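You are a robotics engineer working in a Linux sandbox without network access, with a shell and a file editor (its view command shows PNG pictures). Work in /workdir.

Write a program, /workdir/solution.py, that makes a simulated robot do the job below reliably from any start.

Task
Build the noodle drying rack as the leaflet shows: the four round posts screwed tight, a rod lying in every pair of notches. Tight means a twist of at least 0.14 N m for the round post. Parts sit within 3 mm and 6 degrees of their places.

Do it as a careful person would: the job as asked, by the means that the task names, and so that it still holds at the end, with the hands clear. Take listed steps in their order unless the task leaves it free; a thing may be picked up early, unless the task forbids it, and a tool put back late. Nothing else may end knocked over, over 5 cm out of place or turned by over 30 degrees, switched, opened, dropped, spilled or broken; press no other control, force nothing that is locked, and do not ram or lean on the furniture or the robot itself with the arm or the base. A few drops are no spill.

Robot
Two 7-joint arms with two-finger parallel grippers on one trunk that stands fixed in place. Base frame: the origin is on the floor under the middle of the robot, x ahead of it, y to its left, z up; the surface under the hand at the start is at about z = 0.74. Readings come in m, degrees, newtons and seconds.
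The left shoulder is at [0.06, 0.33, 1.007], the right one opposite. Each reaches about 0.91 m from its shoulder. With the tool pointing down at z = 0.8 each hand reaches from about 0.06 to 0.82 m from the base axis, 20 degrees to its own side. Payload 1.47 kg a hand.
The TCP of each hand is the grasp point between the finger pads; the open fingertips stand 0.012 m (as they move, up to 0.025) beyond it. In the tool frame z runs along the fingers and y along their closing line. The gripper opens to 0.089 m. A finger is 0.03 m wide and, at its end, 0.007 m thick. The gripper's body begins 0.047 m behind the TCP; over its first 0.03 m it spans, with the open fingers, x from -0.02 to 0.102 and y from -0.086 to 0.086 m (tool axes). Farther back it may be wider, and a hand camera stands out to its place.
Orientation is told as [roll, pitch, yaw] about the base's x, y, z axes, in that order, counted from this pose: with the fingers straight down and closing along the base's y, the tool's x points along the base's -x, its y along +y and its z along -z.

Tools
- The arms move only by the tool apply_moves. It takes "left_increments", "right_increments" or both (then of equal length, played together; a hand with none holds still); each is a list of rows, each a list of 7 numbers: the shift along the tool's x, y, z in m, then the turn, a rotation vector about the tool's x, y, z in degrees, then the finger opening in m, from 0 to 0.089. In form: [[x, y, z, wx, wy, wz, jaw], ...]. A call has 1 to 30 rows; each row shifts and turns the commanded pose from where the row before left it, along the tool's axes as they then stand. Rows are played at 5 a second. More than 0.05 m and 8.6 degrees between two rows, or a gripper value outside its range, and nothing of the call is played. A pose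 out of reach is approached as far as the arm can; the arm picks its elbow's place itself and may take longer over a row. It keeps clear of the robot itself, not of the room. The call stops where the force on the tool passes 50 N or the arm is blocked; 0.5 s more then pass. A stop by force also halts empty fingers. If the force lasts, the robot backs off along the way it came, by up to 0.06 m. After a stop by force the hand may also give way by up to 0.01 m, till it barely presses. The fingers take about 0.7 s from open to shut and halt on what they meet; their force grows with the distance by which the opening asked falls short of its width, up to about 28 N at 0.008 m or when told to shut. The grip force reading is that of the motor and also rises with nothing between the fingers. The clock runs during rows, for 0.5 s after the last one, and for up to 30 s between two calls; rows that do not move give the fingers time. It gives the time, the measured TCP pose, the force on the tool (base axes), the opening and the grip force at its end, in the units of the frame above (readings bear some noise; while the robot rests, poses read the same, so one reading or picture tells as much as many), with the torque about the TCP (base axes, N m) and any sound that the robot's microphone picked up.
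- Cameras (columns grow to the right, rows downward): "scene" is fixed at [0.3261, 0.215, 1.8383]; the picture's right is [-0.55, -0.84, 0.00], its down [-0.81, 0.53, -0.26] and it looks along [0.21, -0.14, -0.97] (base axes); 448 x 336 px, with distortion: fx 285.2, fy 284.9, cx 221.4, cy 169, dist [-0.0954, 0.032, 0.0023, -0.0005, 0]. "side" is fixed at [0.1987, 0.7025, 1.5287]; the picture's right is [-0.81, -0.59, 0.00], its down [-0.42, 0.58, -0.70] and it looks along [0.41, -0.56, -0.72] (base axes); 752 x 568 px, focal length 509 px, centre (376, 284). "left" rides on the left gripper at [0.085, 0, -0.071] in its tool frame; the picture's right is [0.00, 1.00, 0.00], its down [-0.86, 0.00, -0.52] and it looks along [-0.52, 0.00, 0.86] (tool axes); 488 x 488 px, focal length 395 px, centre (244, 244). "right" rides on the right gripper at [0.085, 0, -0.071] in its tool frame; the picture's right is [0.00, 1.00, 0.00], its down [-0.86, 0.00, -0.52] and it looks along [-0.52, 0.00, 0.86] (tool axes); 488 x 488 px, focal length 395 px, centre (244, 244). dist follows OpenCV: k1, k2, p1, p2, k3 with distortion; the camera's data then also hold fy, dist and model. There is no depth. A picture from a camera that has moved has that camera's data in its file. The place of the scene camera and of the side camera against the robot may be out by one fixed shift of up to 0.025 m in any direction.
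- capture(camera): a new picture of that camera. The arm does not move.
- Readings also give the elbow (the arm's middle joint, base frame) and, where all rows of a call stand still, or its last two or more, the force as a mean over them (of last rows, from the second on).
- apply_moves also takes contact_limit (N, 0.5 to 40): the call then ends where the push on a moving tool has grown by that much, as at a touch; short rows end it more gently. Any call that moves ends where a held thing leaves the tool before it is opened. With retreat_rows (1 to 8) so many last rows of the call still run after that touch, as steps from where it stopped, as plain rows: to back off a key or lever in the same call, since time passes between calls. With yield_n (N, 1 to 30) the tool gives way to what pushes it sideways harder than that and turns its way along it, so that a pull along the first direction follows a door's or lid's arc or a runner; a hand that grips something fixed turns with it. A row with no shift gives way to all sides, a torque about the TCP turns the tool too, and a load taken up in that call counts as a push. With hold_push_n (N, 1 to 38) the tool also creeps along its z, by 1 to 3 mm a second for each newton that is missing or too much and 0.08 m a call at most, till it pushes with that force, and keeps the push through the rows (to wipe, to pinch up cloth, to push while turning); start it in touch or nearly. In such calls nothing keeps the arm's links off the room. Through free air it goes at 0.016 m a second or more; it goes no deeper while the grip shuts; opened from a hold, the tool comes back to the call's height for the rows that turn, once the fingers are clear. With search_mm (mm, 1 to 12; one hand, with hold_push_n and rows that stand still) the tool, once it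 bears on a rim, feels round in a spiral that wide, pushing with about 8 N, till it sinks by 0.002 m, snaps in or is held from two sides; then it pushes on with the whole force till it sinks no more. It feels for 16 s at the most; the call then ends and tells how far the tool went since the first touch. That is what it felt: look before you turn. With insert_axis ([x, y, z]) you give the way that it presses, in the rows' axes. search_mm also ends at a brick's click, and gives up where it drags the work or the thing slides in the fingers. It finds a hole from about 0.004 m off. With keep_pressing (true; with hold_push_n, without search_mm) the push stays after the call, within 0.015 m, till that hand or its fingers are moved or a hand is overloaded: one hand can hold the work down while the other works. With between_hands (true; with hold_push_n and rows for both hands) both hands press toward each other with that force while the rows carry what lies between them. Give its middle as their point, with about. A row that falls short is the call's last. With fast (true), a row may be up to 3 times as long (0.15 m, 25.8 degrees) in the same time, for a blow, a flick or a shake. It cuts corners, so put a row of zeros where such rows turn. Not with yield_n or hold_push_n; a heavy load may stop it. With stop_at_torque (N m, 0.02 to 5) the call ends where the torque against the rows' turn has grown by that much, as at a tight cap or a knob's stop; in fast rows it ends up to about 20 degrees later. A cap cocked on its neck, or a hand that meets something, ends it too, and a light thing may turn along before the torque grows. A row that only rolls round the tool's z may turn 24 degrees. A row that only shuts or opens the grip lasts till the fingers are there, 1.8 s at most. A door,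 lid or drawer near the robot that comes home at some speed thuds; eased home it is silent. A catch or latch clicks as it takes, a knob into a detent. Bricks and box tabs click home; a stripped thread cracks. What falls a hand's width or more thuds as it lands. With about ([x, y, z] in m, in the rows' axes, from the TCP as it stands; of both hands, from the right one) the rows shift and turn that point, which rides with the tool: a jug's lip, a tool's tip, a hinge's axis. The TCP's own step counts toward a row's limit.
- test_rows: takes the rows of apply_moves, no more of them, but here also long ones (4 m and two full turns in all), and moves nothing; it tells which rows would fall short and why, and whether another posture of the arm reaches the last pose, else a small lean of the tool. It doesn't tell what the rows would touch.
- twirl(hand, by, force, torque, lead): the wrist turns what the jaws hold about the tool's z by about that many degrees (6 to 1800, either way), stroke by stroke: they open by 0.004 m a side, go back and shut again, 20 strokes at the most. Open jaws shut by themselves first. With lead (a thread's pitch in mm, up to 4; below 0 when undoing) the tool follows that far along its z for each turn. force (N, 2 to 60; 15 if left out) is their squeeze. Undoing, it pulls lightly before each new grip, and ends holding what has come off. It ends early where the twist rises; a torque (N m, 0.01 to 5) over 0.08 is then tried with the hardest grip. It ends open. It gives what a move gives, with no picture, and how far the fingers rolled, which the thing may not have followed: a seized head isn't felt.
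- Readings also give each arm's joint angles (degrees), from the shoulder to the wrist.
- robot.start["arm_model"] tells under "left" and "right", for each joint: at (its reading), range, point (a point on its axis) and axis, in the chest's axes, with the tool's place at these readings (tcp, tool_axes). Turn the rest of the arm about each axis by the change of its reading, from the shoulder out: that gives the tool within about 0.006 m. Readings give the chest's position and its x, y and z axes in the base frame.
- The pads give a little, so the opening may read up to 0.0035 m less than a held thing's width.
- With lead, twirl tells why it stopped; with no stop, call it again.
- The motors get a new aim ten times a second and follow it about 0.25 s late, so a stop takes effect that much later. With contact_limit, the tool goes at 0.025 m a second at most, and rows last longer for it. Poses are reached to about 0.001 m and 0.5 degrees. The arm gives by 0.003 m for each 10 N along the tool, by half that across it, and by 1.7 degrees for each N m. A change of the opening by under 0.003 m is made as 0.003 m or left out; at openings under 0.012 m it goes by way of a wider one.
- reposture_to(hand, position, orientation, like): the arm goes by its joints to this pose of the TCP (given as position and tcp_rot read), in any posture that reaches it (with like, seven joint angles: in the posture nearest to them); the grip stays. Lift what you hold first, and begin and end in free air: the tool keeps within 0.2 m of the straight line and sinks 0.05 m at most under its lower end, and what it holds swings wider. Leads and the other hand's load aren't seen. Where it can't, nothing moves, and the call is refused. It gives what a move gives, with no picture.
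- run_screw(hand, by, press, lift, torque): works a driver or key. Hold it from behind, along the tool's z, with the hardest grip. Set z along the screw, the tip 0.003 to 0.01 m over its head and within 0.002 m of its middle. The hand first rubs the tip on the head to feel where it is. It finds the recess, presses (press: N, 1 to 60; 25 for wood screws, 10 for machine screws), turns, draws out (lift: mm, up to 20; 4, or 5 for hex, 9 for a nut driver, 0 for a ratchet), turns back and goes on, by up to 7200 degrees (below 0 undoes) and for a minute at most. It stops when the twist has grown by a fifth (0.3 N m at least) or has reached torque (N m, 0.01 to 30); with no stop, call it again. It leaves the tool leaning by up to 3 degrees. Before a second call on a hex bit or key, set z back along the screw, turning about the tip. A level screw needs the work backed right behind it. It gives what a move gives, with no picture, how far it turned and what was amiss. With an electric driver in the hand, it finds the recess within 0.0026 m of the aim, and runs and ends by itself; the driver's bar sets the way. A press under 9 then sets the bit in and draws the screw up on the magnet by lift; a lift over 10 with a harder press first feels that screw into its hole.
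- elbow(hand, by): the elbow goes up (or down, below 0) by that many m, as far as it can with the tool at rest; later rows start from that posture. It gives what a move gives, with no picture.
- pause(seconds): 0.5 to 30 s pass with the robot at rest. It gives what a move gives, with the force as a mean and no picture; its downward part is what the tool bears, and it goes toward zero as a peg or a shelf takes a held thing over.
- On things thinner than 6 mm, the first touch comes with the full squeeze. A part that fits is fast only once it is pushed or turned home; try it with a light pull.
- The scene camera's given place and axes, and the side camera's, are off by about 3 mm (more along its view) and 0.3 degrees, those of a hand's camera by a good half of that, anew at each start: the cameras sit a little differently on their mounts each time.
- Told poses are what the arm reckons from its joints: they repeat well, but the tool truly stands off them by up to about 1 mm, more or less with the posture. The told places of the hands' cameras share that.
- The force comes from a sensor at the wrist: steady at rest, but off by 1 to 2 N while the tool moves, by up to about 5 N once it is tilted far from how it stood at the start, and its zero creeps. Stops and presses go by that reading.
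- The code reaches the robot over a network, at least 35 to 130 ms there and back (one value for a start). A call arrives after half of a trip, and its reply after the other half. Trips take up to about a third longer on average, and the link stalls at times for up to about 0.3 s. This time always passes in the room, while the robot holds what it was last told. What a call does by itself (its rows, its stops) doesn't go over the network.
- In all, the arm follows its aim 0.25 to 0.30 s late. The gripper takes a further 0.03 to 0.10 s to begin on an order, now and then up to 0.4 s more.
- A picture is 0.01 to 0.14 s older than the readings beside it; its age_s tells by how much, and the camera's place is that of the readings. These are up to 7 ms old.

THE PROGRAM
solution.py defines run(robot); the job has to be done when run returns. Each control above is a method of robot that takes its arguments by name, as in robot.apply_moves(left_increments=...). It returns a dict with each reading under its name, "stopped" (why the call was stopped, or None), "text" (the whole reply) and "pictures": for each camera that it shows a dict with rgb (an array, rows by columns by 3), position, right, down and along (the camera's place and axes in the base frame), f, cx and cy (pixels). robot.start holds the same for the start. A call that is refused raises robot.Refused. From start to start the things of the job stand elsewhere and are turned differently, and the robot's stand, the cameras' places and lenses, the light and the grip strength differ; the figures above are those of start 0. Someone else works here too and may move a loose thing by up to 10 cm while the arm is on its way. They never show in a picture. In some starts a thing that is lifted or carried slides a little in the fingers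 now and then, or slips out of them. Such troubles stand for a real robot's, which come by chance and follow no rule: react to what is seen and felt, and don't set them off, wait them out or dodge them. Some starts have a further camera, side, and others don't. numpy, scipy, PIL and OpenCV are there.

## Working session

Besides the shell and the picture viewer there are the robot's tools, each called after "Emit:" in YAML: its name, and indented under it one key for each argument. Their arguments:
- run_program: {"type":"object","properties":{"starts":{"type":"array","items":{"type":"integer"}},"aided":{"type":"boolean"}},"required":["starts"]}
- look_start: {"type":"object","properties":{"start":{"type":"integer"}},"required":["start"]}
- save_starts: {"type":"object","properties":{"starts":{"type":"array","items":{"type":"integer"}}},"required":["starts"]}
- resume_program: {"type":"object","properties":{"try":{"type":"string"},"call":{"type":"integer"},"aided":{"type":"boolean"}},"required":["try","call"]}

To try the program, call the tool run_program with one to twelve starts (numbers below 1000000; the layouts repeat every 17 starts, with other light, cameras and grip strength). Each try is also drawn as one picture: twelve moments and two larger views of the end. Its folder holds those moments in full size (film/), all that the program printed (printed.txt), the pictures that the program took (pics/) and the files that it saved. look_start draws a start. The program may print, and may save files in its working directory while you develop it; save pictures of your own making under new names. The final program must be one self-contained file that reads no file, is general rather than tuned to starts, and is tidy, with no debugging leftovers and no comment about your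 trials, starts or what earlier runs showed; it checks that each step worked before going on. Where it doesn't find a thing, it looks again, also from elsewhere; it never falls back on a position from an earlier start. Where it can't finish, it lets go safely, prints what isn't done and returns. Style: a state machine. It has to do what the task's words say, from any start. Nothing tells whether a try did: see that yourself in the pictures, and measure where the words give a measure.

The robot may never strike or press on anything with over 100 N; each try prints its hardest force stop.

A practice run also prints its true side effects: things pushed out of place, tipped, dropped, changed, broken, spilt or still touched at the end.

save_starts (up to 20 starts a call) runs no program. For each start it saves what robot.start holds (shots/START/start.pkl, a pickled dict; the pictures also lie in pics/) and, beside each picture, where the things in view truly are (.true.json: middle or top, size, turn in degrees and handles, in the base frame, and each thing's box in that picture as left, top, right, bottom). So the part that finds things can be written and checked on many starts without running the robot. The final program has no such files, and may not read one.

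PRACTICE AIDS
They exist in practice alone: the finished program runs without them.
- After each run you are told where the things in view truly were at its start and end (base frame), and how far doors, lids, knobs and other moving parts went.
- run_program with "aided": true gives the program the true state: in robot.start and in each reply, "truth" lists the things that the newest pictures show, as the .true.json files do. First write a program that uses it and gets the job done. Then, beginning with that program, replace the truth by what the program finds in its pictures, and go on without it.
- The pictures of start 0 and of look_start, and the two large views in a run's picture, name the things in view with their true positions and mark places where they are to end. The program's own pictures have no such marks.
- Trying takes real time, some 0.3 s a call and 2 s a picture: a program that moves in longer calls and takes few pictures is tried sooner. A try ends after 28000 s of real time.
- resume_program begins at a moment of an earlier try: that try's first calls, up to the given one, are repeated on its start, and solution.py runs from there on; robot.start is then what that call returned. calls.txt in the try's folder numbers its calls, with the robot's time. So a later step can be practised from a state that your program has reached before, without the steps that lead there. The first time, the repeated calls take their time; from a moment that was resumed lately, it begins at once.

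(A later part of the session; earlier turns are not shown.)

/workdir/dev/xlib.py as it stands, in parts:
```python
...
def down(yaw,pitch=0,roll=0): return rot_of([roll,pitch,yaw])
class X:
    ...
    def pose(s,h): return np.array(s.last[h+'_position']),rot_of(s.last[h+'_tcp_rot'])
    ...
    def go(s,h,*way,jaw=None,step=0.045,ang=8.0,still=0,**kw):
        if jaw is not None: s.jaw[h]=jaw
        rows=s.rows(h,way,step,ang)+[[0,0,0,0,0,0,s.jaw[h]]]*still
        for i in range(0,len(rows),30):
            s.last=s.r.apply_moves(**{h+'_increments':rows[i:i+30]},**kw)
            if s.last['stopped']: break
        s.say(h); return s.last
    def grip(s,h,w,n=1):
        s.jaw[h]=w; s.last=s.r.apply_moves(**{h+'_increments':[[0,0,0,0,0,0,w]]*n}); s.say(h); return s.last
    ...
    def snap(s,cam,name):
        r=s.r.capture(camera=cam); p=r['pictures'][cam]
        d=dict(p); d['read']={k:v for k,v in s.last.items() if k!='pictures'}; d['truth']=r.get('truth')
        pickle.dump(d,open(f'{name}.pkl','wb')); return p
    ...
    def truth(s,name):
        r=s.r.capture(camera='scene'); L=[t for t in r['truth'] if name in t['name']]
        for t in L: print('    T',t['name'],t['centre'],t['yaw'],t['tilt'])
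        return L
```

Emit:
resume_program:
  try: "006_start68"
  call: 46
  aided: true

```text
start 68: the program ran to its end; ended at 79 s after 6 calls; force stops 0; side effects: noodle rail0 is still touched; picture: runs/009_start68/film.png
truly, at the start (base frame, m): noodle rack base middle [0.558, 0.048, 0.753], turned -99.0 degrees; square post middle [0.643, -0.19, 0.817], turned -90.0 degrees; square post middle [0.643, -0.25, 0.817], turned -90.0 degrees; square post middle [0.643, -0.31, 0.817], turned -90.0 degrees; square post middle [0.643, -0.37, 0.817], turned -90.0 degrees; notched rail middle [0.448, -0.19, 0.76], turned -90.0 degrees; notched rail middle [0.448, -0.25, 0.76], turned -90.0 degrees; notched rail middle [0.448, -0.31, 0.76], turned -90.0 degrees; notched rail middle [0.448, -0.37, 0.76], turned -90.0 degrees; drying rod middle [0.505, 0.472, 0.762], turned 0.0 degrees; drying rod middle [0.505, 0.44, 0.762], turned 0.0 degrees; drying rod middle [0.505, 0.408, 0.762], turned 0.0 degrees; drying rod middle [0.505, 0.376, 0.762], turned 0.0 degrees; drying rod middle [0.505, 0.344, 0.762], turned 0.0 degrees; drying rod middle [0.505, 0.312, 0.762], turned 0.0 degrees; drying rod middle [0.505, 0.28, 0.762], turned 0.0 degrees
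truly, at the end (base frame, m): noodle rack base middle [0.558, 0.048, 0.753], turned -99.0 degrees; square post middle [0.644, -0.19, 0.817], turned -90.0 degrees; square post middle [0.643, -0.251, 0.817], turned -90.0 degrees; square post middle [0.643, -0.309, 0.817], turned -90.0 degrees; square post middle [0.644, -0.37, 0.817], turned -90.0 degrees; notched rail middle [0.446, -0.211, 0.764], turned -88.0 degrees; notched rail middle [0.448, -0.25, 0.76], turned -90.0 degrees; notched rail middle [0.448, -0.31, 0.76], turned -90.0 degrees; notched rail middle [0.448, -0.37, 0.76], turned -90.0 degrees; drying rod middle [0.505, 0.472, 0.762], turned 0.0 degrees; drying rod middle [0.505, 0.44, 0.762], turned 0.0 degrees; drying rod middle [0.505, 0.408, 0.762], turned 0.0 degrees; drying rod middle [0.505, 0.376, 0.762], turned 0.0 degrees; drying rod middle [0.505, 0.344, 0.762], turned 0.0 degrees; drying rod middle [0.505, 0.312, 0.762], turned 0.0 degrees; drying rod middle [0.505, 0.28, 0.762], turned 0.0 degrees
right 76.2 [0.4483, -0.1899, 0.8262] [-0.3, -0.1, -0.1] F [-0.3, -0.1, 0.3] T [0.01, -0.03, 0.0] w 0.0399 0.1 q [116, -69, -86, 133, -72, 79, -111] 
right 77.0 [0.4483, -0.1904, 0.8098] [-0.2, -0.2, 0.0] F [-0.1, -0.2, 0.3] T [0.02, -0.01, 0.0] w 0.0399 0.0 q [117, -69, -88, 134, -74, 77, -111] 
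[[0.447, -0.217, 0.76], [0.448, -0.25, 0.76], [0.448, -0.31, 0.76], [0.448, -0.37, 0.76]]
right 78.0 [0.448, -0.1902, 0.7967] [-0.5, -0.2, -0.1] F [-2.0, -1.4, 7.9] T [-0.17, 0.07, -0.03] w 0.0407 0.9 q [118, -69, -90, 134, -75, 76, -110] 
[[0.447, -0.22, 0.76], [0.448, -0.25, 0.76], [0.448, -0.31, 0.76], [0.448, -0.37, 0.76]]
right 78.9 [0.4474, -0.1888, 0.7846] [-1.2, -0.1, -0.1] F [-4.0, 0.7, 12.3] T [-0.29, 0.05, -0.04] w 0.0441 2.7 q [119, -69, -92, 134, -77, 75, -109] 
[[0.446, -0.213, 0.764], [0.448, -0.25, 0.76], [0.448, -0.31, 0.76], [0.448, -0.37, 0.76]]
```

```bash
cd /workdir; grep -n "58.3" runs/005_start17/calls.txt; cat > dev/e6.py <<'E'
def run(robot):
    x=X(robot); x.jaw['right']=0.0
    log=open('log.txt','w')
    def P(*a): print(*a,file=log,flush=True)
    def say(h):
        L=x.last; P(L['time_s'],L[h+'_position'],L[h+'_tcp_rot'],'F',L[h+'_ft_force'],'T',L[h+'_ft_torque'],'w',L[h+'_width'],[round(a) for a in L[h+'_joint angles']],(L['stopped'] or '')[:90],[l for l in L['text'].split('\n') if not l.startswith(('left_','right_','chest','time_s','right j','stopped'))])
    x.say=say
    c=np.array([0.6228,-0.0888,0.975]); cur=[None]
    def goto(ways,**kw):
        rows=[]; p,R=cur[0]
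        for q,Q,j in ways:
            rows.append([*map(float,R.T@(q-p)),*map(float,Rot.from_matrix(R.T@Q).as_rotvec(degrees=True)),j]); p,R=q,Q
        x.last=robot.apply_moves(right_increments=rows,**kw); say('right')
        cur[0]=x.pose('right') if x.last['stopped'] else (p,R)
    x.grip('right',0.04); x.snap('right','free0')
    x.go('right',(c+[0,0,0.07],down(-9)),(c+[0,0,0.07],down(-100)),(c+[0,0,0.07],down(-160,0)),(c+[0,0,0.07],down(-160,40)))
    x.go('right',(c,down(-160,40)),step=0.02,still=2); x.snap('right','free1')
    cur[0]=x.pose('right')
    D=lambda a:down(-160+a,40)
    goto([(c,D(a),0.036) for a in np.linspace(0,48,7)[1:]])
    a=48; total=0
    for k in range(22):
        goto([(c,D(a),0.0)])
        goto([(c-[0,0,0.0005*(48-b)/96],D(b),0.0) for b in np.linspace(48,-48,13)[1:]],stop_at_torque=0.08)
        if x.last['stopped']: break
        goto([(c,D(-48),0.036)]*2+[(c,D(b),0.036) for b in np.linspace(-48,48,13)[1:]])
        if k%5==0: x.snap('right',f'mid{k}')
    x.snap('right','end'); P('fine')
    p,R=cur[0]
    for k in range(22):
        R=Rot.from_euler('z',-2.5,degrees=True).as_matrix()@R
        goto([(p,R,0.0)])
    goto([(p,R,0.036)]); x.truth('post')
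    # shape of the hand
    x.jaw['right']=0.036
    x.go('right',(c+[0,0,0.08],None),([0.42,-0.1,1.1],down(-90)))
    x.go('left',([0.42,0.3,1.15],down(0,0,-40)),([0.40,0.2,1.15],down(0,0,-90)))
    for w in (0.089,0.04,0.022):
        x.grip('right',w); x.snap('left',f'hy{int(w*1000)}')
    x.go('right',([0.42,-0.1,1.1],down(-180))); x.snap('left','hx')
E
cat dev/xlib.py dev/e6.py > solution.py
```

```text
40:40 58.3 s apply_moves
```

```bash
cd /workdir; ls; ls dev runs; cat dev/xlib.py; cat dev/e6.py; cat dev/geo.py; cat mont.py
```

```text
dev
mont.py
pics
runs
shots
solution.py
start0
summ.py
summ.txt
v
dev:
e1.py
e2.py
e3.py
e4.py
e5.py
e6.py
geo.py
xlib.py

runs:
002_start5
003_start0
004_start0
005_start17
006_start0
006_start13
006_start30
006_start34
006_start47
006_start51
006_start64
006_start68
007_start68
008_start68
009_start68
import numpy as np, cv2, pickle, time
from scipy.spatial.transform import Rotation as Rot
R0=np.diag([-1.,1.,-1.])
def rot_of(rpy): return Rot.from_euler('xyz',rpy,degrees=True).as_matrix()@R0
def down(yaw,pitch=0,roll=0): return rot_of([roll,pitch,yaw])
class X:
    def __init__(s,robot):
        s.r=robot; s.last=robot.start; s.jaw={h:min(0.089,robot.start[h+'_width']) for h in('left','right')}; s.n=0
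    def pose(s,h): return np.array(s.last[h+'_position']),rot_of(s.last[h+'_tcp_rot'])
    def rows(s,h,way,step=0.045,ang=8.0):
        p,R=s.pose(h); rows=[]
        for q,Q in way:
            q=np.array(q,float); Q=R if Q is None else Q
            rv=Rot.from_matrix(R.T@Q).as_rotvec(degrees=True)
            n=max(1,int(np.ceil(max(np.linalg.norm(q-p)/step,np.linalg.norm(rv)/ang))))
            for i in range(n):
                Ri=R@Rot.from_rotvec(rv*i/n,degrees=True).as_matrix()
                rows.append([*map(float,Ri.T@(q-p)/n),*map(float,rv/n),s.jaw[h]])
            p,R=q,Q
        return rows
    def go(s,h,*way,jaw=None,step=0.045,ang=8.0,still=0,**kw):
        if jaw is not None: s.jaw[h]=jaw
        rows=s.rows(h,way,step,ang)+[[0,0,0,0,0,0,s.jaw[h]]]*still
        for i in range(0,len(rows),30):
            s.last=s.r.apply_moves(**{h+'_increments':rows[i:i+30]},**kw)
            if s.last['stopped']: break
        s.say(h); return s.last
    def grip(s,h,w,n=1):
        s.jaw[h]=w; s.last=s.r.apply_moves(**{h+'_increments':[[0,0,0,0,0,0,w]]*n}); s.say(h); return s.last
    def say(s,h):
        L=s.last; print(h,L['time_s'],L[h+'_position'],L[h+'_tcp_rot'],'F',L[h+'_ft_force'],'T',L[h+'_ft_torque'],'w',L[h+'_width'],L[h+'_grip_force'],'q',[round(a) for a in L[h+'_joint angles']],L['stopped'] or '')
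    def snap(s,cam,name):
        r=s.r.capture(camera=cam); p=r['pictures'][cam]
        d=dict(p); d['read']={k:v for k,v in s.last.items() if k!='pictures'}; d['truth']=r.get('truth')
        pickle.dump(d,open(f'{name}.pkl','wb')); return p
    def call(s,name,h,**kw):
        s.last=getattr(s.r,name)(**kw); s.say(h)
        print('    >',name,kw,[l for l in s.last['text'].split('\n') if not l.startswith(('left_','right_','chest','time_s'))]); return s.last
    def extra(s): print('    >',[l for l in s.last['text'].split('\n') if not l.startswith(('left_','right_','chest','time_s'))])
    def truth(s,name):
        r=s.r.capture(camera='scene'); L=[t for t in r['truth'] if name in t['name']]
        for t in L: print('    T',t['name'],t['centre'],t['yaw'],t['tilt'])
        return L
def run(robot):
    x=X(robot); x.jaw['right']=0.0
    log=open('log.txt','w')
    def P(*a): print(*a,file=log,flush=True)
    def say(h):
        L=x.last; P(L['time_s'],L[h+'_position'],L[h+'_tcp_rot'],'F',L[h+'_ft_force'],'T',L[h+'_ft_torque'],'w',L[h+'_width'],[round(a) for a in L[h+'_joint angles']],(L['stopped'] or '')[:90],[l for l in L['text'].split('\n') if not l.startswith(('left_','right_','chest','time_s','right j','stopped'))])
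    x.say=say
    c=np.array([0.6228,-0.0888,0.975]); cur=[None]
    def goto(ways,**kw):
        rows=[]; p,R=cur[0]
        for q,Q,j in ways:
            rows.append([*map(float,R.T@(q-p)),*map(float,Rot.from_matrix(R.T@Q).as_rotvec(degrees=True)),j]); p,R=q,Q
        x.last=robot.apply_moves(right_increments=rows,**kw); say('right')
        cur[0]=x.pose('right') if x.last['stopped'] else (p,R)
    x.grip('right',0.04); x.snap('right','free0')
    x.go('right',(c+[0,0,0.07],down(-9)),(c+[0,0,0.07],down(-100)),(c+[0,0,0.07],down(-160,0)),(c+[0,0,0.07],down(-160,40)))
    x.go('right',(c,down(-160,40)),step=0.02,still=2); x.snap('right','free1')
    cur[0]=x.pose('right')
    D=lambda a:down(-160+a,40)
    goto([(c,D(a),0.036) for a in np.linspace(0,48,7)[1:]])
    a=48; total=0
    for k in range(22):
        goto([(c,D(a),0.0)])
        goto([(c-[0,0,0.0005*(48-b)/96],D(b),0.0) for b in np.linspace(48,-48,13)[1:]],stop_at_torque=0.08)
        if x.last['stopped']: break
        goto([(c,D(-48),0.036)]*2+[(c,D(b),0.036) for b in np.linspace(-48,48,13)[1:]])
        if k%5==0: x.snap('right',f'mid{k}')
    x.snap('right','end'); P('fine')
    p,R=cur[0]
    for k in range(22):
        R=Rot.from_euler('z',-2.5,degrees=True).as_matrix()@R
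        goto([(p,R,0.0)])
    goto([(p,R,0.036)]); x.truth('post')
    # shape of the hand
    x.jaw['right']=0.036
    x.go('right',(c+[0,0,0.08],None),([0.42,-0.1,1.1],down(-90)))
    x.go('left',([0.42,0.3,1.15],down(0,0,-40)),([0.40,0.2,1.15],down(0,0,-90)))
    for w in (0.089,0.04,0.022):
        x.grip('right',w); x.snap('left',f'hy{int(w*1000)}')
    x.go('right',([0.42,-0.1,1.1],down(-180))); x.snap('left','hx')
import pickle,cv2,numpy as np
def load(f): return pickle.load(open(f,'rb'))
def proj(c,P):
    d=np.asarray(P,float)-c['position']; z=d@c['along']
    return np.stack([c['cx']-.5+c['f']*(d@c['right'])/z, c['cy']-.5+c['f']*(d@c['down'])/z],-1)
def ortho(c,z,x0,x1,y0,y1,res=0.0002,grid=0.01):
    xs=np.arange(x0,x1,res); ys=np.arange(y0,y1,res)
    Y,Xg=np.meshgrid(ys,xs,indexing='ij')
    uv=proj(c,np.stack([Xg,Y,0*Xg+z],-1)).astype(np.float32)
    im=cv2.remap(np.ascontiguousarray(c['rgb'][:,:,::-1]),uv[...,0],uv[...,1],cv2.INTER_CUBIC)
    for x in np.arange(np.ceil(x0/grid)*grid,x1,grid):
        i=int(round((x-x0)/res)); cv2.line(im,(i,0),(i,10),(0,255,255),1); cv2.putText(im,f'{x*1000:.0f}',(i-10,22),0,0.35,(0,255,255))
    for y in np.arange(np.ceil(y0/grid)*grid,y1,grid):
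        i=int(round((y-y0)/res)); cv2.line(im,(0,i),(10,i),(0,255,255),1); cv2.putText(im,f'{y*1000:.0f}',(12,i+4),0,0.35,(0,255,255))
    return im
def plane(c,o,ex,ey,x0,x1,y0,y1,res=0.0002,grid=0.01):
    xs=np.arange(x0,x1,res); ys=np.arange(y0,y1,res)
    Y,Xg=np.meshgrid(ys,xs,indexing='ij')
    uv=proj(c,np.array(o)+Xg[...,None]*np.array(ex)+Y[...,None]*np.array(ey)).astype(np.float32)
    im=cv2.remap(np.ascontiguousarray(c['rgb'][:,:,::-1]),uv[...,0],uv[...,1],cv2.INTER_CUBIC)
    for x in np.arange(np.ceil(x0/grid)*grid,x1,grid):
        i=int(round((x-x0)/res)); cv2.line(im,(i,0),(i,10),(0,255,255),1); cv2.putText(im,f'{x*1000:.0f}',(i-10,22),0,0.35,(0,255,255))
    for y in np.arange(np.ceil(y0/grid)*grid,y1,grid):
        i=int(round((y-y0)/res)); cv2.line(im,(0,i),(10,i),(0,255,255),1); cv2.putText(im,f'{y*1000:.0f}',(12,i+4),0,0.35,(0,255,255))
    return im
import sys,pickle,cv2,numpy as np
out,cols,scale=sys.argv[1],int(sys.argv[2]),float(sys.argv[3])
ims=[]
for f in sys.argv[4:]:
    im=pickle.load(open(f,'rb'))['rgb'][:,:,::-1] if f.endswith('pkl') else cv2.imread(f)
    im=cv2.resize(np.ascontiguousarray(im),None,fx=scale,fy=scale,interpolation=cv2.INTER_CUBIC if scale>1 else cv2.INTER_AREA)
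    if ims: im=cv2.resize(im,ims[0].shape[1::-1])
    cv2.putText(im,f.split('/')[-1][:-4],(3,14),0,0.5,(0,255,255),1); ims.append(im)
while len(ims)%cols: ims.append(ims[0]*0)
cv2.imwrite(out,np.vstack([np.hstack(ims[i:i+cols]) for i in range(0,len(ims),cols)]))
```

Emit:
resume_program:
  try: "005_start17"
  call: 40
  aided: true

```text
start 17: the program ran to its end; ended at 109 s after 43 calls; force stops 0; side effects: none; picture: runs/010_start17/film.png
truly, at the start (base frame, m): noodle rack base middle [0.558, 0.048, 0.753], turned -99.0 degrees; square post middle [0.643, -0.19, 0.817], turned -90.0 degrees; square post middle [0.643, -0.25, 0.817], turned -90.0 degrees; square post middle [0.643, -0.31, 0.817], turned -90.0 degrees; square post middle [0.643, -0.37, 0.817], turned -90.0 degrees; notched rail middle [0.448, -0.19, 0.76], turned -90.0 degrees; notched rail middle [0.448, -0.25, 0.76], turned -90.0 degrees; notched rail middle [0.448, -0.31, 0.76], turned -90.0 degrees; notched rail middle [0.448, -0.37, 0.76], turned -90.0 degrees; drying rod middle [0.505, 0.472, 0.762], turned 0.0 degrees; drying rod middle [0.505, 0.44, 0.762], turned 0.0 degrees; drying rod middle [0.505, 0.408, 0.762], turned 0.0 degrees; drying rod middle [0.505, 0.376, 0.762], turned 0.0 degrees; drying rod middle [0.505, 0.344, 0.762], turned 0.0 degrees; drying rod middle [0.505, 0.312, 0.762], turned 0.0 degrees; drying rod middle [0.505, 0.28, 0.762], turned 0.0 degrees
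truly, at the end (base frame, m): noodle rack base middle [0.558, 0.048, 0.753], turned -99.0 degrees; square post middle [0.623, -0.089, 0.82], turned -102.0 degrees; square post middle [0.455, -0.063, 0.82], turned -99.0 degrees; square post middle [0.643, -0.31, 0.817], turned -90.0 degrees; square post middle [0.643, -0.37, 0.817], turned -90.0 degrees; notched rail middle [0.448, -0.19, 0.76], turned -90.0 degrees; notched rail middle [0.539, -0.075, 0.873], turned -99.0 degrees; notched rail middle [0.448, -0.31, 0.76], turned -90.0 degrees; notched rail middle [0.448, -0.37, 0.76], turned -90.0 degrees; drying rod middle [0.505, 0.472, 0.762], turned 0.0 degrees; drying rod middle [0.505, 0.44, 0.762], turned 0.0 degrees; drying rod middle [0.505, 0.408, 0.762], turned 0.0 degrees; drying rod middle [0.505, 0.376, 0.762], turned 0.0 degrees; drying rod middle [0.505, 0.344, 0.762], turned 0.0 degrees; drying rod middle [0.505, 0.312, 0.762], turned 0.0 degrees; drying rod middle [0.505, 0.28, 0.762], turned 0.0 degrees
    T square post [0.623, -0.089, 0.82] -102.0 0
    T square post [0.455, -0.063, 0.82] -99.0 0
    T square post [0.643, -0.31, 0.817] -90.0 0
    T square post [0.643, -0.37, 0.817] -90.0 0
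```

```bash
cd /workdir; ls runs/010_start17; cat runs/010_start17/log.txt | cut -c1-330; rm -f v/a.png; python mont.py v/a.png 3 0.9 runs/010_start17/{free1,mid0,end,hy89,hy22,hx}.pkl
```

```text
calls.txt
end.pkl
film
film.png
free0.pkl
free1.pkl
hx.pkl
hy22.pkl
hy40.pkl
hy89.pkl
log.txt
pics
printed.txt
solution.py
59.4 [0.6229, -0.0886, 0.978] [0.0, 0.1, -8.9] F [0.1, 0.6, -0.2] T [-0.08, 0.01, 0.01] w 0.0397 [165, -42, -119, 75, -36, 83, -128]  []
65.6 [0.6219, -0.0892, 1.0453] [0.2, 39.8, -160.0] F [0.0, 0.3, 0.6] T [-0.06, 0.06, -0.03] w 0.0397 [128, -9, -104, 118, -27, 22, 24]  []
67.5 [0.6233, -0.0884, 0.9742] [0.4, 40.3, -159.9] F [0.1, 0.3, 0.1] T [-0.05, 0.03, -0.03] w 0.0397 [147, -15, -124, 121, -50, 14, 42]  []
69.7 [0.6226, -0.0885, 0.9751] [-0.1, 40.3, -111.9] F [0.3, 0.3, -0.2] T [-0.03, 0.04, 0.02] w 0.0357 [126, -56, -94, 111, -40, 37, -28]  []
71.0 [0.6227, -0.0886, 0.9752] [-0.1, 40.2, -111.9] F [0.4, 0.4, -0.2] T [-0.02, 0.04, 0.01] w 0.0212 [126, -56, -94, 111, -40, 37, -28]  []
73.4 [0.6232, -0.0885, 0.9752] [-0.1, 40.3, -142.2] F [0.5, -0.1, 0.4] T [-0.09, 0.02, -0.01] w 0.0212 [130, -28, -107, 121, -43, 15, 12] stopped in row 5 (right hand): the torque grew by the amount asked; the commanded pose is  []
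fine
74.4 [0.6235, -0.0887, 0.9752] [-0.1, 40.2, -144.7] F [0.1, 0.4, 0.2] T [-0.16, 0.0, -0.04] w 0.0212 [132, -26, -109, 121, -43, 14, 16]  []
75.3 [0.6236, -0.0889, 0.9752] [-0.1, 40.3, -147.1] F [0.5, -0.1, 0.2] T [-0.02, 0.0, 0.02] w 0.0212 [133, -24, -111, 122, -43, 14, 19]  []
76.2 [0.6236, -0.0889, 0.9752] [-0.1, 40.3, -149.4] F [0.4, 0.0, 0.3] T [-0.07, -0.01, -0.01] w 0.0212 [135, -22, -113, 122, -44, 13, 23]  []
77.1 [0.6236, -0.0887, 0.9752] [0.0, 40.3, -152.2] F [0.4, 0.0, 0.3] T [-0.05, 0.01, 0.01] w 0.0212 [138, -19, -116, 122, -44, 13, 27]  []
78.0 [0.6236, -0.0888, 0.9752] [0.0, 40.3, -154.4] F [0.5, 0.0, 0.4] T [-0.07, 0.03, 0.0] w 0.0212 [140, -18, -118, 122, -45, 12, 31]  []
79.0 [0.6236, -0.0888, 0.9752] [0.0, 40.3, -157.1] F [0.6, -0.1, 0.3] T [-0.05, 0.05, 0.0] w 0.0212 [144, -16, -121, 122, -47, 13, 36]  []
79.9 [0.6237, -0.0889, 0.9751] [0.0, 40.3, -159.7] F [0.3, 0.2, -0.1] T [-0.07, 0.02, -0.01] w 0.0212 [146, -15, -124, 121, -48, 14, 40]  []
80.8 [0.6238, -0.0891, 0.9751] [0.0, 40.2, -162.0] F [0.1, 0.1, 0.5] T [-0.04, 0.07, 0.01] w 0.0212 [149, -14, -126, 121, -50, 15, 44]  []
81.7 [0.6237, -0.0888, 0.9751] [0.1, 40.3, -164.6] F [0.2, 0.0, 0.0] T [-0.07, -0.02, -0.01] w 0.0212 [151, -14, -128, 120, -52, 16, 50]  []
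82.6 [0.6236, -0.0886, 0.9751] [0.1, 40.3, -167.1] F [0.3, 0.0, 0.4] T [-0.07, 0.02, 0.0] w 0.0212 [153, -13, -129, 120, -54, 18, 54]  []
83.5 [0.6236, -0.0885, 0.9751] [0.2, 40.3, -169.2] F [0.0, 0.1, 0.4] T [-0.09, 0.03, -0.02] w 0.0212 [154, -13, -130, 119, -56, 19, 58]  []
84.4 [0.6234, -0.0888, 0.9751] [0.1, 40.3, -172.1] F [0.0, 0.2, 0.3] T [-0.05, -0.11, -0.01] w 0.0212 [156, -13, -131, 119, -58, 22, 62]  []
85.2 [0.6233, -0.0889, 0.9751] [0.1, 40.4, -174.5] F [0.3, 0.1, 0.2] T [-0.05, 0.0, 0.0] w 0.0212 [154, -14, -128, 118, -61, 24, 66]  []
86.1 [0.6235, -0.0887, 0.9751] [0.1, 40.3, -176.9] F [0.6, -0.2, 0.5] T [-0.06, 0.12, 0.0] w 0.0212 [156, -14, -128, 117, -62, 27, 70]  []
87.1 [0.6234, -0.0888, 0.975] [0.1, 40.3, -179.7] F [0.9, -0.4, 0.6] T [-0.11, -0.01, 0.0] w 0.0212 [154, -15, -125, 116, -64, 30, 74]  []
88.1 [0.6235, -0.0889, 0.975] [0.0, 40.3, 177.8] F [0.8, -0.6, 0.5] T [-0.16, -0.1, 0.0] w 0.0212 [155, -16, -126, 116, -64, 33, 76]  []
89.0 [0.6232, -0.0884, 0.975] [0.2, 40.4, 175.6] F [0.3, -0.4, 0.3] T [-0.05, 0.01, 0.02] w 0.0212 [157, -16, -126, 115, -65, 35, 79]  []
89.9 [0.6238, -0.0891, 0.975] [0.0, 40.3, 173.0] F [0.4, 0.0, 0.6] T [-0.06, 0.12, -0.01] w 0.0212 [155, -17, -123, 114, -67, 39, 82]  []
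90.8 [0.6238, -0.0887, 0.975] [0.2, 40.3, 170.6] F [-0.1, -0.2, 0.6] T [-0.03, 0.05, 0.02] w 0.0212 [157, -18, -124, 113, -67, 42, 84]  []
91.7 [0.6239, -0.0886, 0.975] [0.2, 40.3, 167.9] F [-0.1, -0.3, 0.4] T [-0.06, 0.04, 0.02] w 0.0212 [158, -19, -124, 112, -67, 44, 87]  []
92.6 [0.6233, -0.0889, 0.975] [0.1, 40.4, 165.4] F [0.4, 0.1, 0.6] T [0.01, -0.01, 0.01] w 0.0212 [157, -20, -121, 111, -69, 48, 90]  []
93.5 [0.6234, -0.089, 0.9749] [0.1, 40.4, 163.0] F [-0.2, 0.1, 0.6] T [0.0, 0.03, 0.02] w 0.0212 [159, -21, -122, 110, -69, 51, 91]  []
94.5 [0.6234, -0.089, 0.9749] [0.1, 40.4, 163.0] F [-0.1, 0.3, 0.5] T [-0.02, 0.04, -0.02] w 0.036 [159, -21, -122, 110, -69, 51, 91]  []
98.8 [0.4208, -0.0995, 1.1015] [-0.1, 0.3, -90.1] F [0.6, 0.1, -0.2] T [-0.01, 0.08, 0.0] w 0.036 [151, 17, -128, 105, 14, 86, -69]  []
102.1 [0.3992, 0.1997, 1.1501] [-90.1, 0.1, 0.1] F [-0.1, -0.1, 0.2] T [0.07, 0.01, 0.01] w 0.0887 [78, -92, -67, 146, 4, 46, -160]  ["left joints allow a turn about the tool's z of: [40.0, -360.0]"]
103.4 [0.4206, -0.0994, 1.1012] [-0.1, 0.3, -90.2] F [0.3, 0.2, -0.3] T [-0.03, 0.03, 0.0] w 0.0887 [151, 17, -128, 105, 14, 86, -69]  []
104.8 [0.4206, -0.0994, 1.1012] [-0.1, 0.3, -90.2] F [0.2, 0.3, -0.4] T [-0.05, 0.03, 0.01] w 0.04 [151, 17, -128, 105, 14, 86, -69]  []
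106.0 [0.4196, -0.0999, 1.1008] [-0.1, 0.3, -90.2] F [0.2, 0.3, -0.1] T [-0.05, 0.03, 0.01] w 0.022 [151, 17, -128, 105, 14, 86, -69]  []
109.3 [0.4204, -0.0998, 1.0996] [0.0, 0.1, -179.7] F [0.3, 0.3, -0.4] T [-0.05, 0.06, 0.0] w 0.022 [132, 28, -118, 104, 25, 90, 11]  []Traceback (most recent call last):
  File "/workdir/mont.py", line 5, in <module>
    im=pickle.load(open(f,'rb'))['rgb'][:,:,::-1] if f.endswith('pkl') else cv2.imread(f)
                   ~~~~^^^^^^^^
FileNotFoundError: [Errno 2] No such file or directory: 'runs/010_start17/mid0.pkl'
```

View /workdir/v/a.png

```text
The path /workdir/v/a.png does not exist. Please provide a valid path.
```

```bash
cd /workdir; rm -f v/a.png; python mont.py v/a.png 3 0.9 runs/010_start17/{free0,free1,end,hy89,hy22,hx}.pkl; tail -60 runs/005_start17/calls.txt | cut -c1-200 | head -40
```

```text
8 14.0 s apply_moves
9 15.7 s apply_moves
10 17.0 s apply_moves
11 18.4 s apply_moves
12 20.1 s apply_moves
13 21.2 s apply_moves
14 24.6 s apply_moves
15 25.5 s apply_moves
16 26.9 s apply_moves
17 28.2 s apply_moves
18 29.3 s apply_moves
19 30.6 s apply_moves
20 30.7 s capture
21 33.2 s apply_moves
22 34.5 s apply_moves
23 35.8 s apply_moves
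24 39.2 s apply_moves
25 40.1 s apply_moves
26 40.3 s capture
27 42.8 s apply_moves
28 42.9 s capture
29 44.2 s apply_moves
30 46.5 s apply_moves
31 47.8 s apply_moves
32 48.0 s capture
33 48.1 s capture
34 50.2 s apply_moves
35 51.8 s apply_moves
36 53.1 s apply_moves
37 55.4 s apply_moves
38 56.4 s apply_moves
39 56.5 s capture
40 58.3 s apply_moves
41 58.5 s capture
42 77.4 s twirl
43 104.9 s twirl
44 132.8 s twirl
45 160.0 s twirl
46 173.5 s twirl
47 173.6 s capture
```

View /workdir/v/a.png

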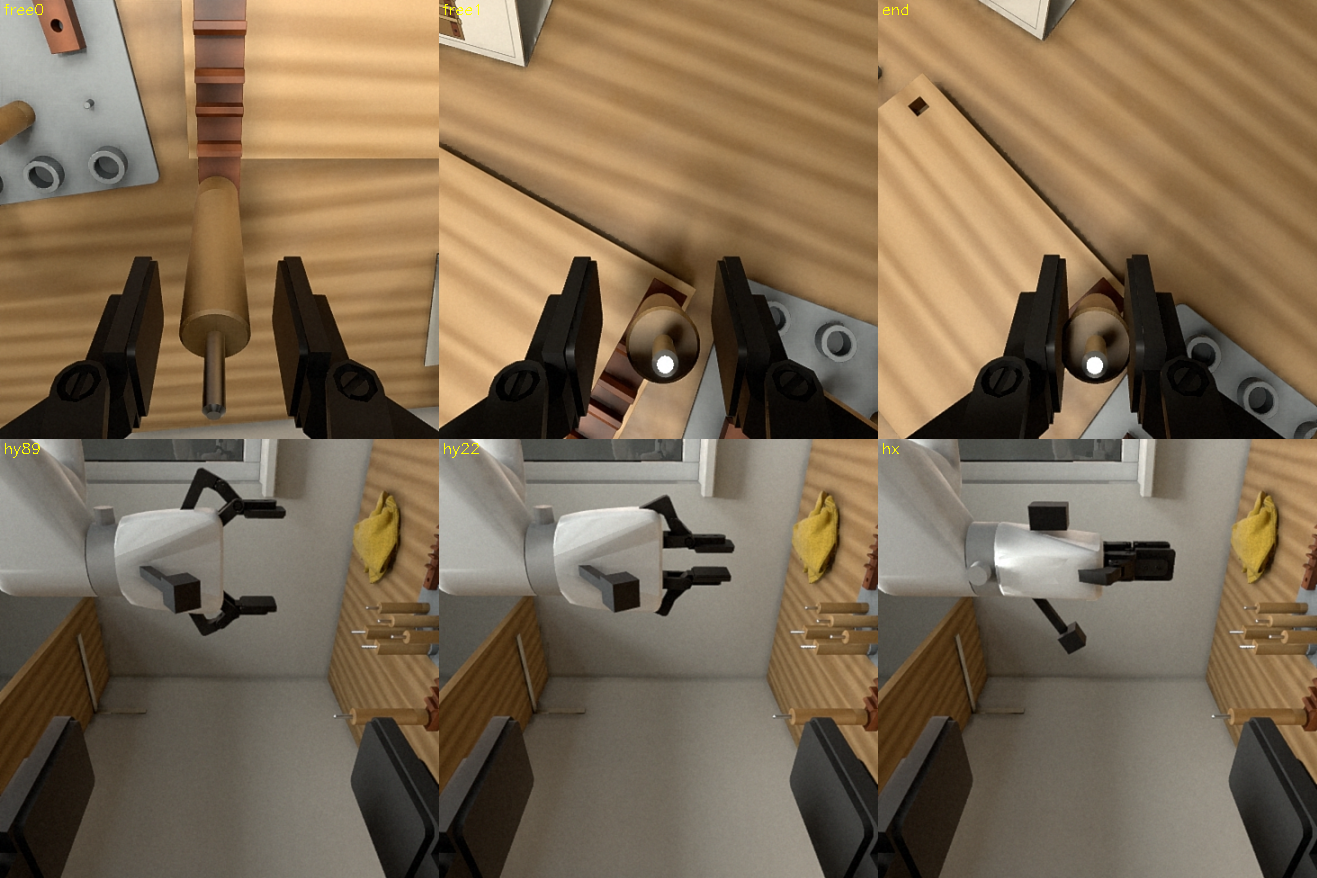

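```bash
cd /workdir; cat > dev/e7.py <<'EOF'
def run(robot):
    x=X(robot); x.jaw['right']=0.0
    log=open('log.txt','w')
    def P(*a): print(*a,file=log,flush=True)
    def say(h):
        L=x.last; P(L['time_s'],L[h+'_position'],L[h+'_tcp_rot'],'F',L[h+'_ft_force'],'T',L[h+'_ft_torque'],'w',L[h+'_width'],(L['stopped'] or '')[:70])
    x.say=say
    c=np.array([0.6228,-0.0888,0.972]); cur=[None]
    def goto(ways,**kw):
        rows=[]; p,R=cur[0]
        for q,Q,j in ways:
            rows.append([*map(float,R.T@(q-p)),*map(float,Rot.from_matrix(R.T@Q).as_rotvec(degrees=True)),j]); p,R=q,Q
        x.last=robot.apply_moves(right_increments=rows,**kw); say('right')
        cur[0]=x.pose('right') if x.last['stopped'] else (p,R)
    x.grip('right',0.04)
    x.go('right',(c+[0,0,0.07],down(-9)),(c+[0,0,0.07],down(-100)),(c+[0,0,0.07],down(-160,0)),(c+[0,0,0.07],down(-160,25)))
    x.go('right',(c,down(-160,25)),step=0.02,still=2)
    cur[0]=x.pose('right')
    D=lambda a:down(-160+a,25)
    goto([(c,D(a),0.036) for a in np.linspace(0,48,7)[1:]])
    P('still x3')
    for k in range(5): goto([(c,D(48),0.036)]*3)
    P(x.last['text'])
    P('still x10')
    for k in range(5): goto([(c,D(48),0.036)]*10)
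    P('pause')
    for k in range(5): x.last=robot.pause(seconds=2); say('right')
    P(x.last['text'])
    a=48; total=0
    for k in range(24):
        goto([(c,D(a),0.0)])
        goto([(c-[0,0,0.0004*(48-b)/96],D(b),0.0) for b in np.linspace(48,-48,13)[1:]],stop_at_torque=0.14)
        if x.last['stopped']: break
        goto([(c,D(-48),0.036)]*2+[(c,D(b),0.036) for b in np.linspace(-48,48,13)[1:]])
    x.snap('right','end'); P('fine')
    p,R=cur[0]
    for k in range(16):
        R=Rot.from_euler('z',-2.5,degrees=True).as_matrix()@R
        goto([(p,R,0.0)]*5)
        P([l for l in x.last['text'].split('\n') if not l.startswith(('left','right','chest','time_s'))])
    goto([(p,R,0.036)]*5); x.truth('post')
EOF
cat dev/xlib.py dev/e7.py > solution.py
```

```text
(no output)
```

Emit:
resume_program:
  try: "005_start17"
  call: 40
  aided: true

```text
start 17: the program ran to its end; ended at 253 s after 85 calls; force stops 0; side effects: none; picture: runs/011_start17/film.png
truly, at the start (base frame, m): noodle rack base middle [0.558, 0.048, 0.753], turned -99.0 degrees; square post middle [0.643, -0.19, 0.817], turned -90.0 degrees; square post middle [0.643, -0.25, 0.817], turned -90.0 degrees; square post middle [0.643, -0.31, 0.817], turned -90.0 degrees; square post middle [0.643, -0.37, 0.817], turned -90.0 degrees; notched rail middle [0.448, -0.19, 0.76], turned -90.0 degrees; notched rail middle [0.448, -0.25, 0.76], turned -90.0 degrees; notched rail middle [0.448, -0.31, 0.76], turned -90.0 degrees; notched rail middle [0.448, -0.37, 0.76], turned -90.0 degrees; drying rod middle [0.505, 0.472, 0.762], turned 0.0 degrees; drying rod middle [0.505, 0.44, 0.762], turned 0.0 degrees; drying rod middle [0.505, 0.408, 0.762], turned 0.0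 degrees; drying rod middle [0.505, 0.376, 0.762], turned 0.0 degrees; drying rod middle [0.505, 0.344, 0.762], turned 0.0 degrees; drying rod middle [0.505, 0.312, 0.762], turned 0.0 degrees; drying rod middle [0.505, 0.28, 0.762], turned 0.0 degrees
truly, at the end (base frame, m): noodle rack base middle [0.558, 0.048, 0.753], turned -99.0 degrees; square post middle [0.623, -0.089, 0.82], turned -102.0 degrees; square post middle [0.455, -0.063, 0.82], turned -98.0 degrees; square post middle [0.643, -0.31, 0.817], turned -90.0 degrees; square post middle [0.643, -0.37, 0.817], turned -90.0 degrees; notched rail middle [0.448, -0.19, 0.76], turned -90.0 degrees; notched rail middle [0.541, -0.075, 0.873], turned -99.0 degrees; notched rail middle [0.448, -0.31, 0.76], turned -90.0 degrees; notched rail middle [0.448, -0.37, 0.76], turned -90.0 degrees; drying rod middle [0.505, 0.472, 0.762], turned 0.0 degrees; drying rod middle [0.505, 0.44, 0.762], turned 0.0 degrees; drying rod middle [0.505, 0.408, 0.762], turned 0.0 degrees; drying rod middle [0.505, 0.376, 0.762], turned 0.0 degrees; drying rod middle [0.505, 0.344, 0.762], turned 0.0 degrees; drying rod middle [0.505, 0.312, 0.762], turned 0.0 degrees; drying rod middle [0.505, 0.28, 0.762], turned 0.0 degrees
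    T square post [0.623, -0.089, 0.82] -102.0 0
    T square post [0.455, -0.063, 0.82] -98.0 0
    T square post [0.643, -0.31, 0.817] -90.0 0
    T square post [0.643, -0.37, 0.817] -90.0 0
```

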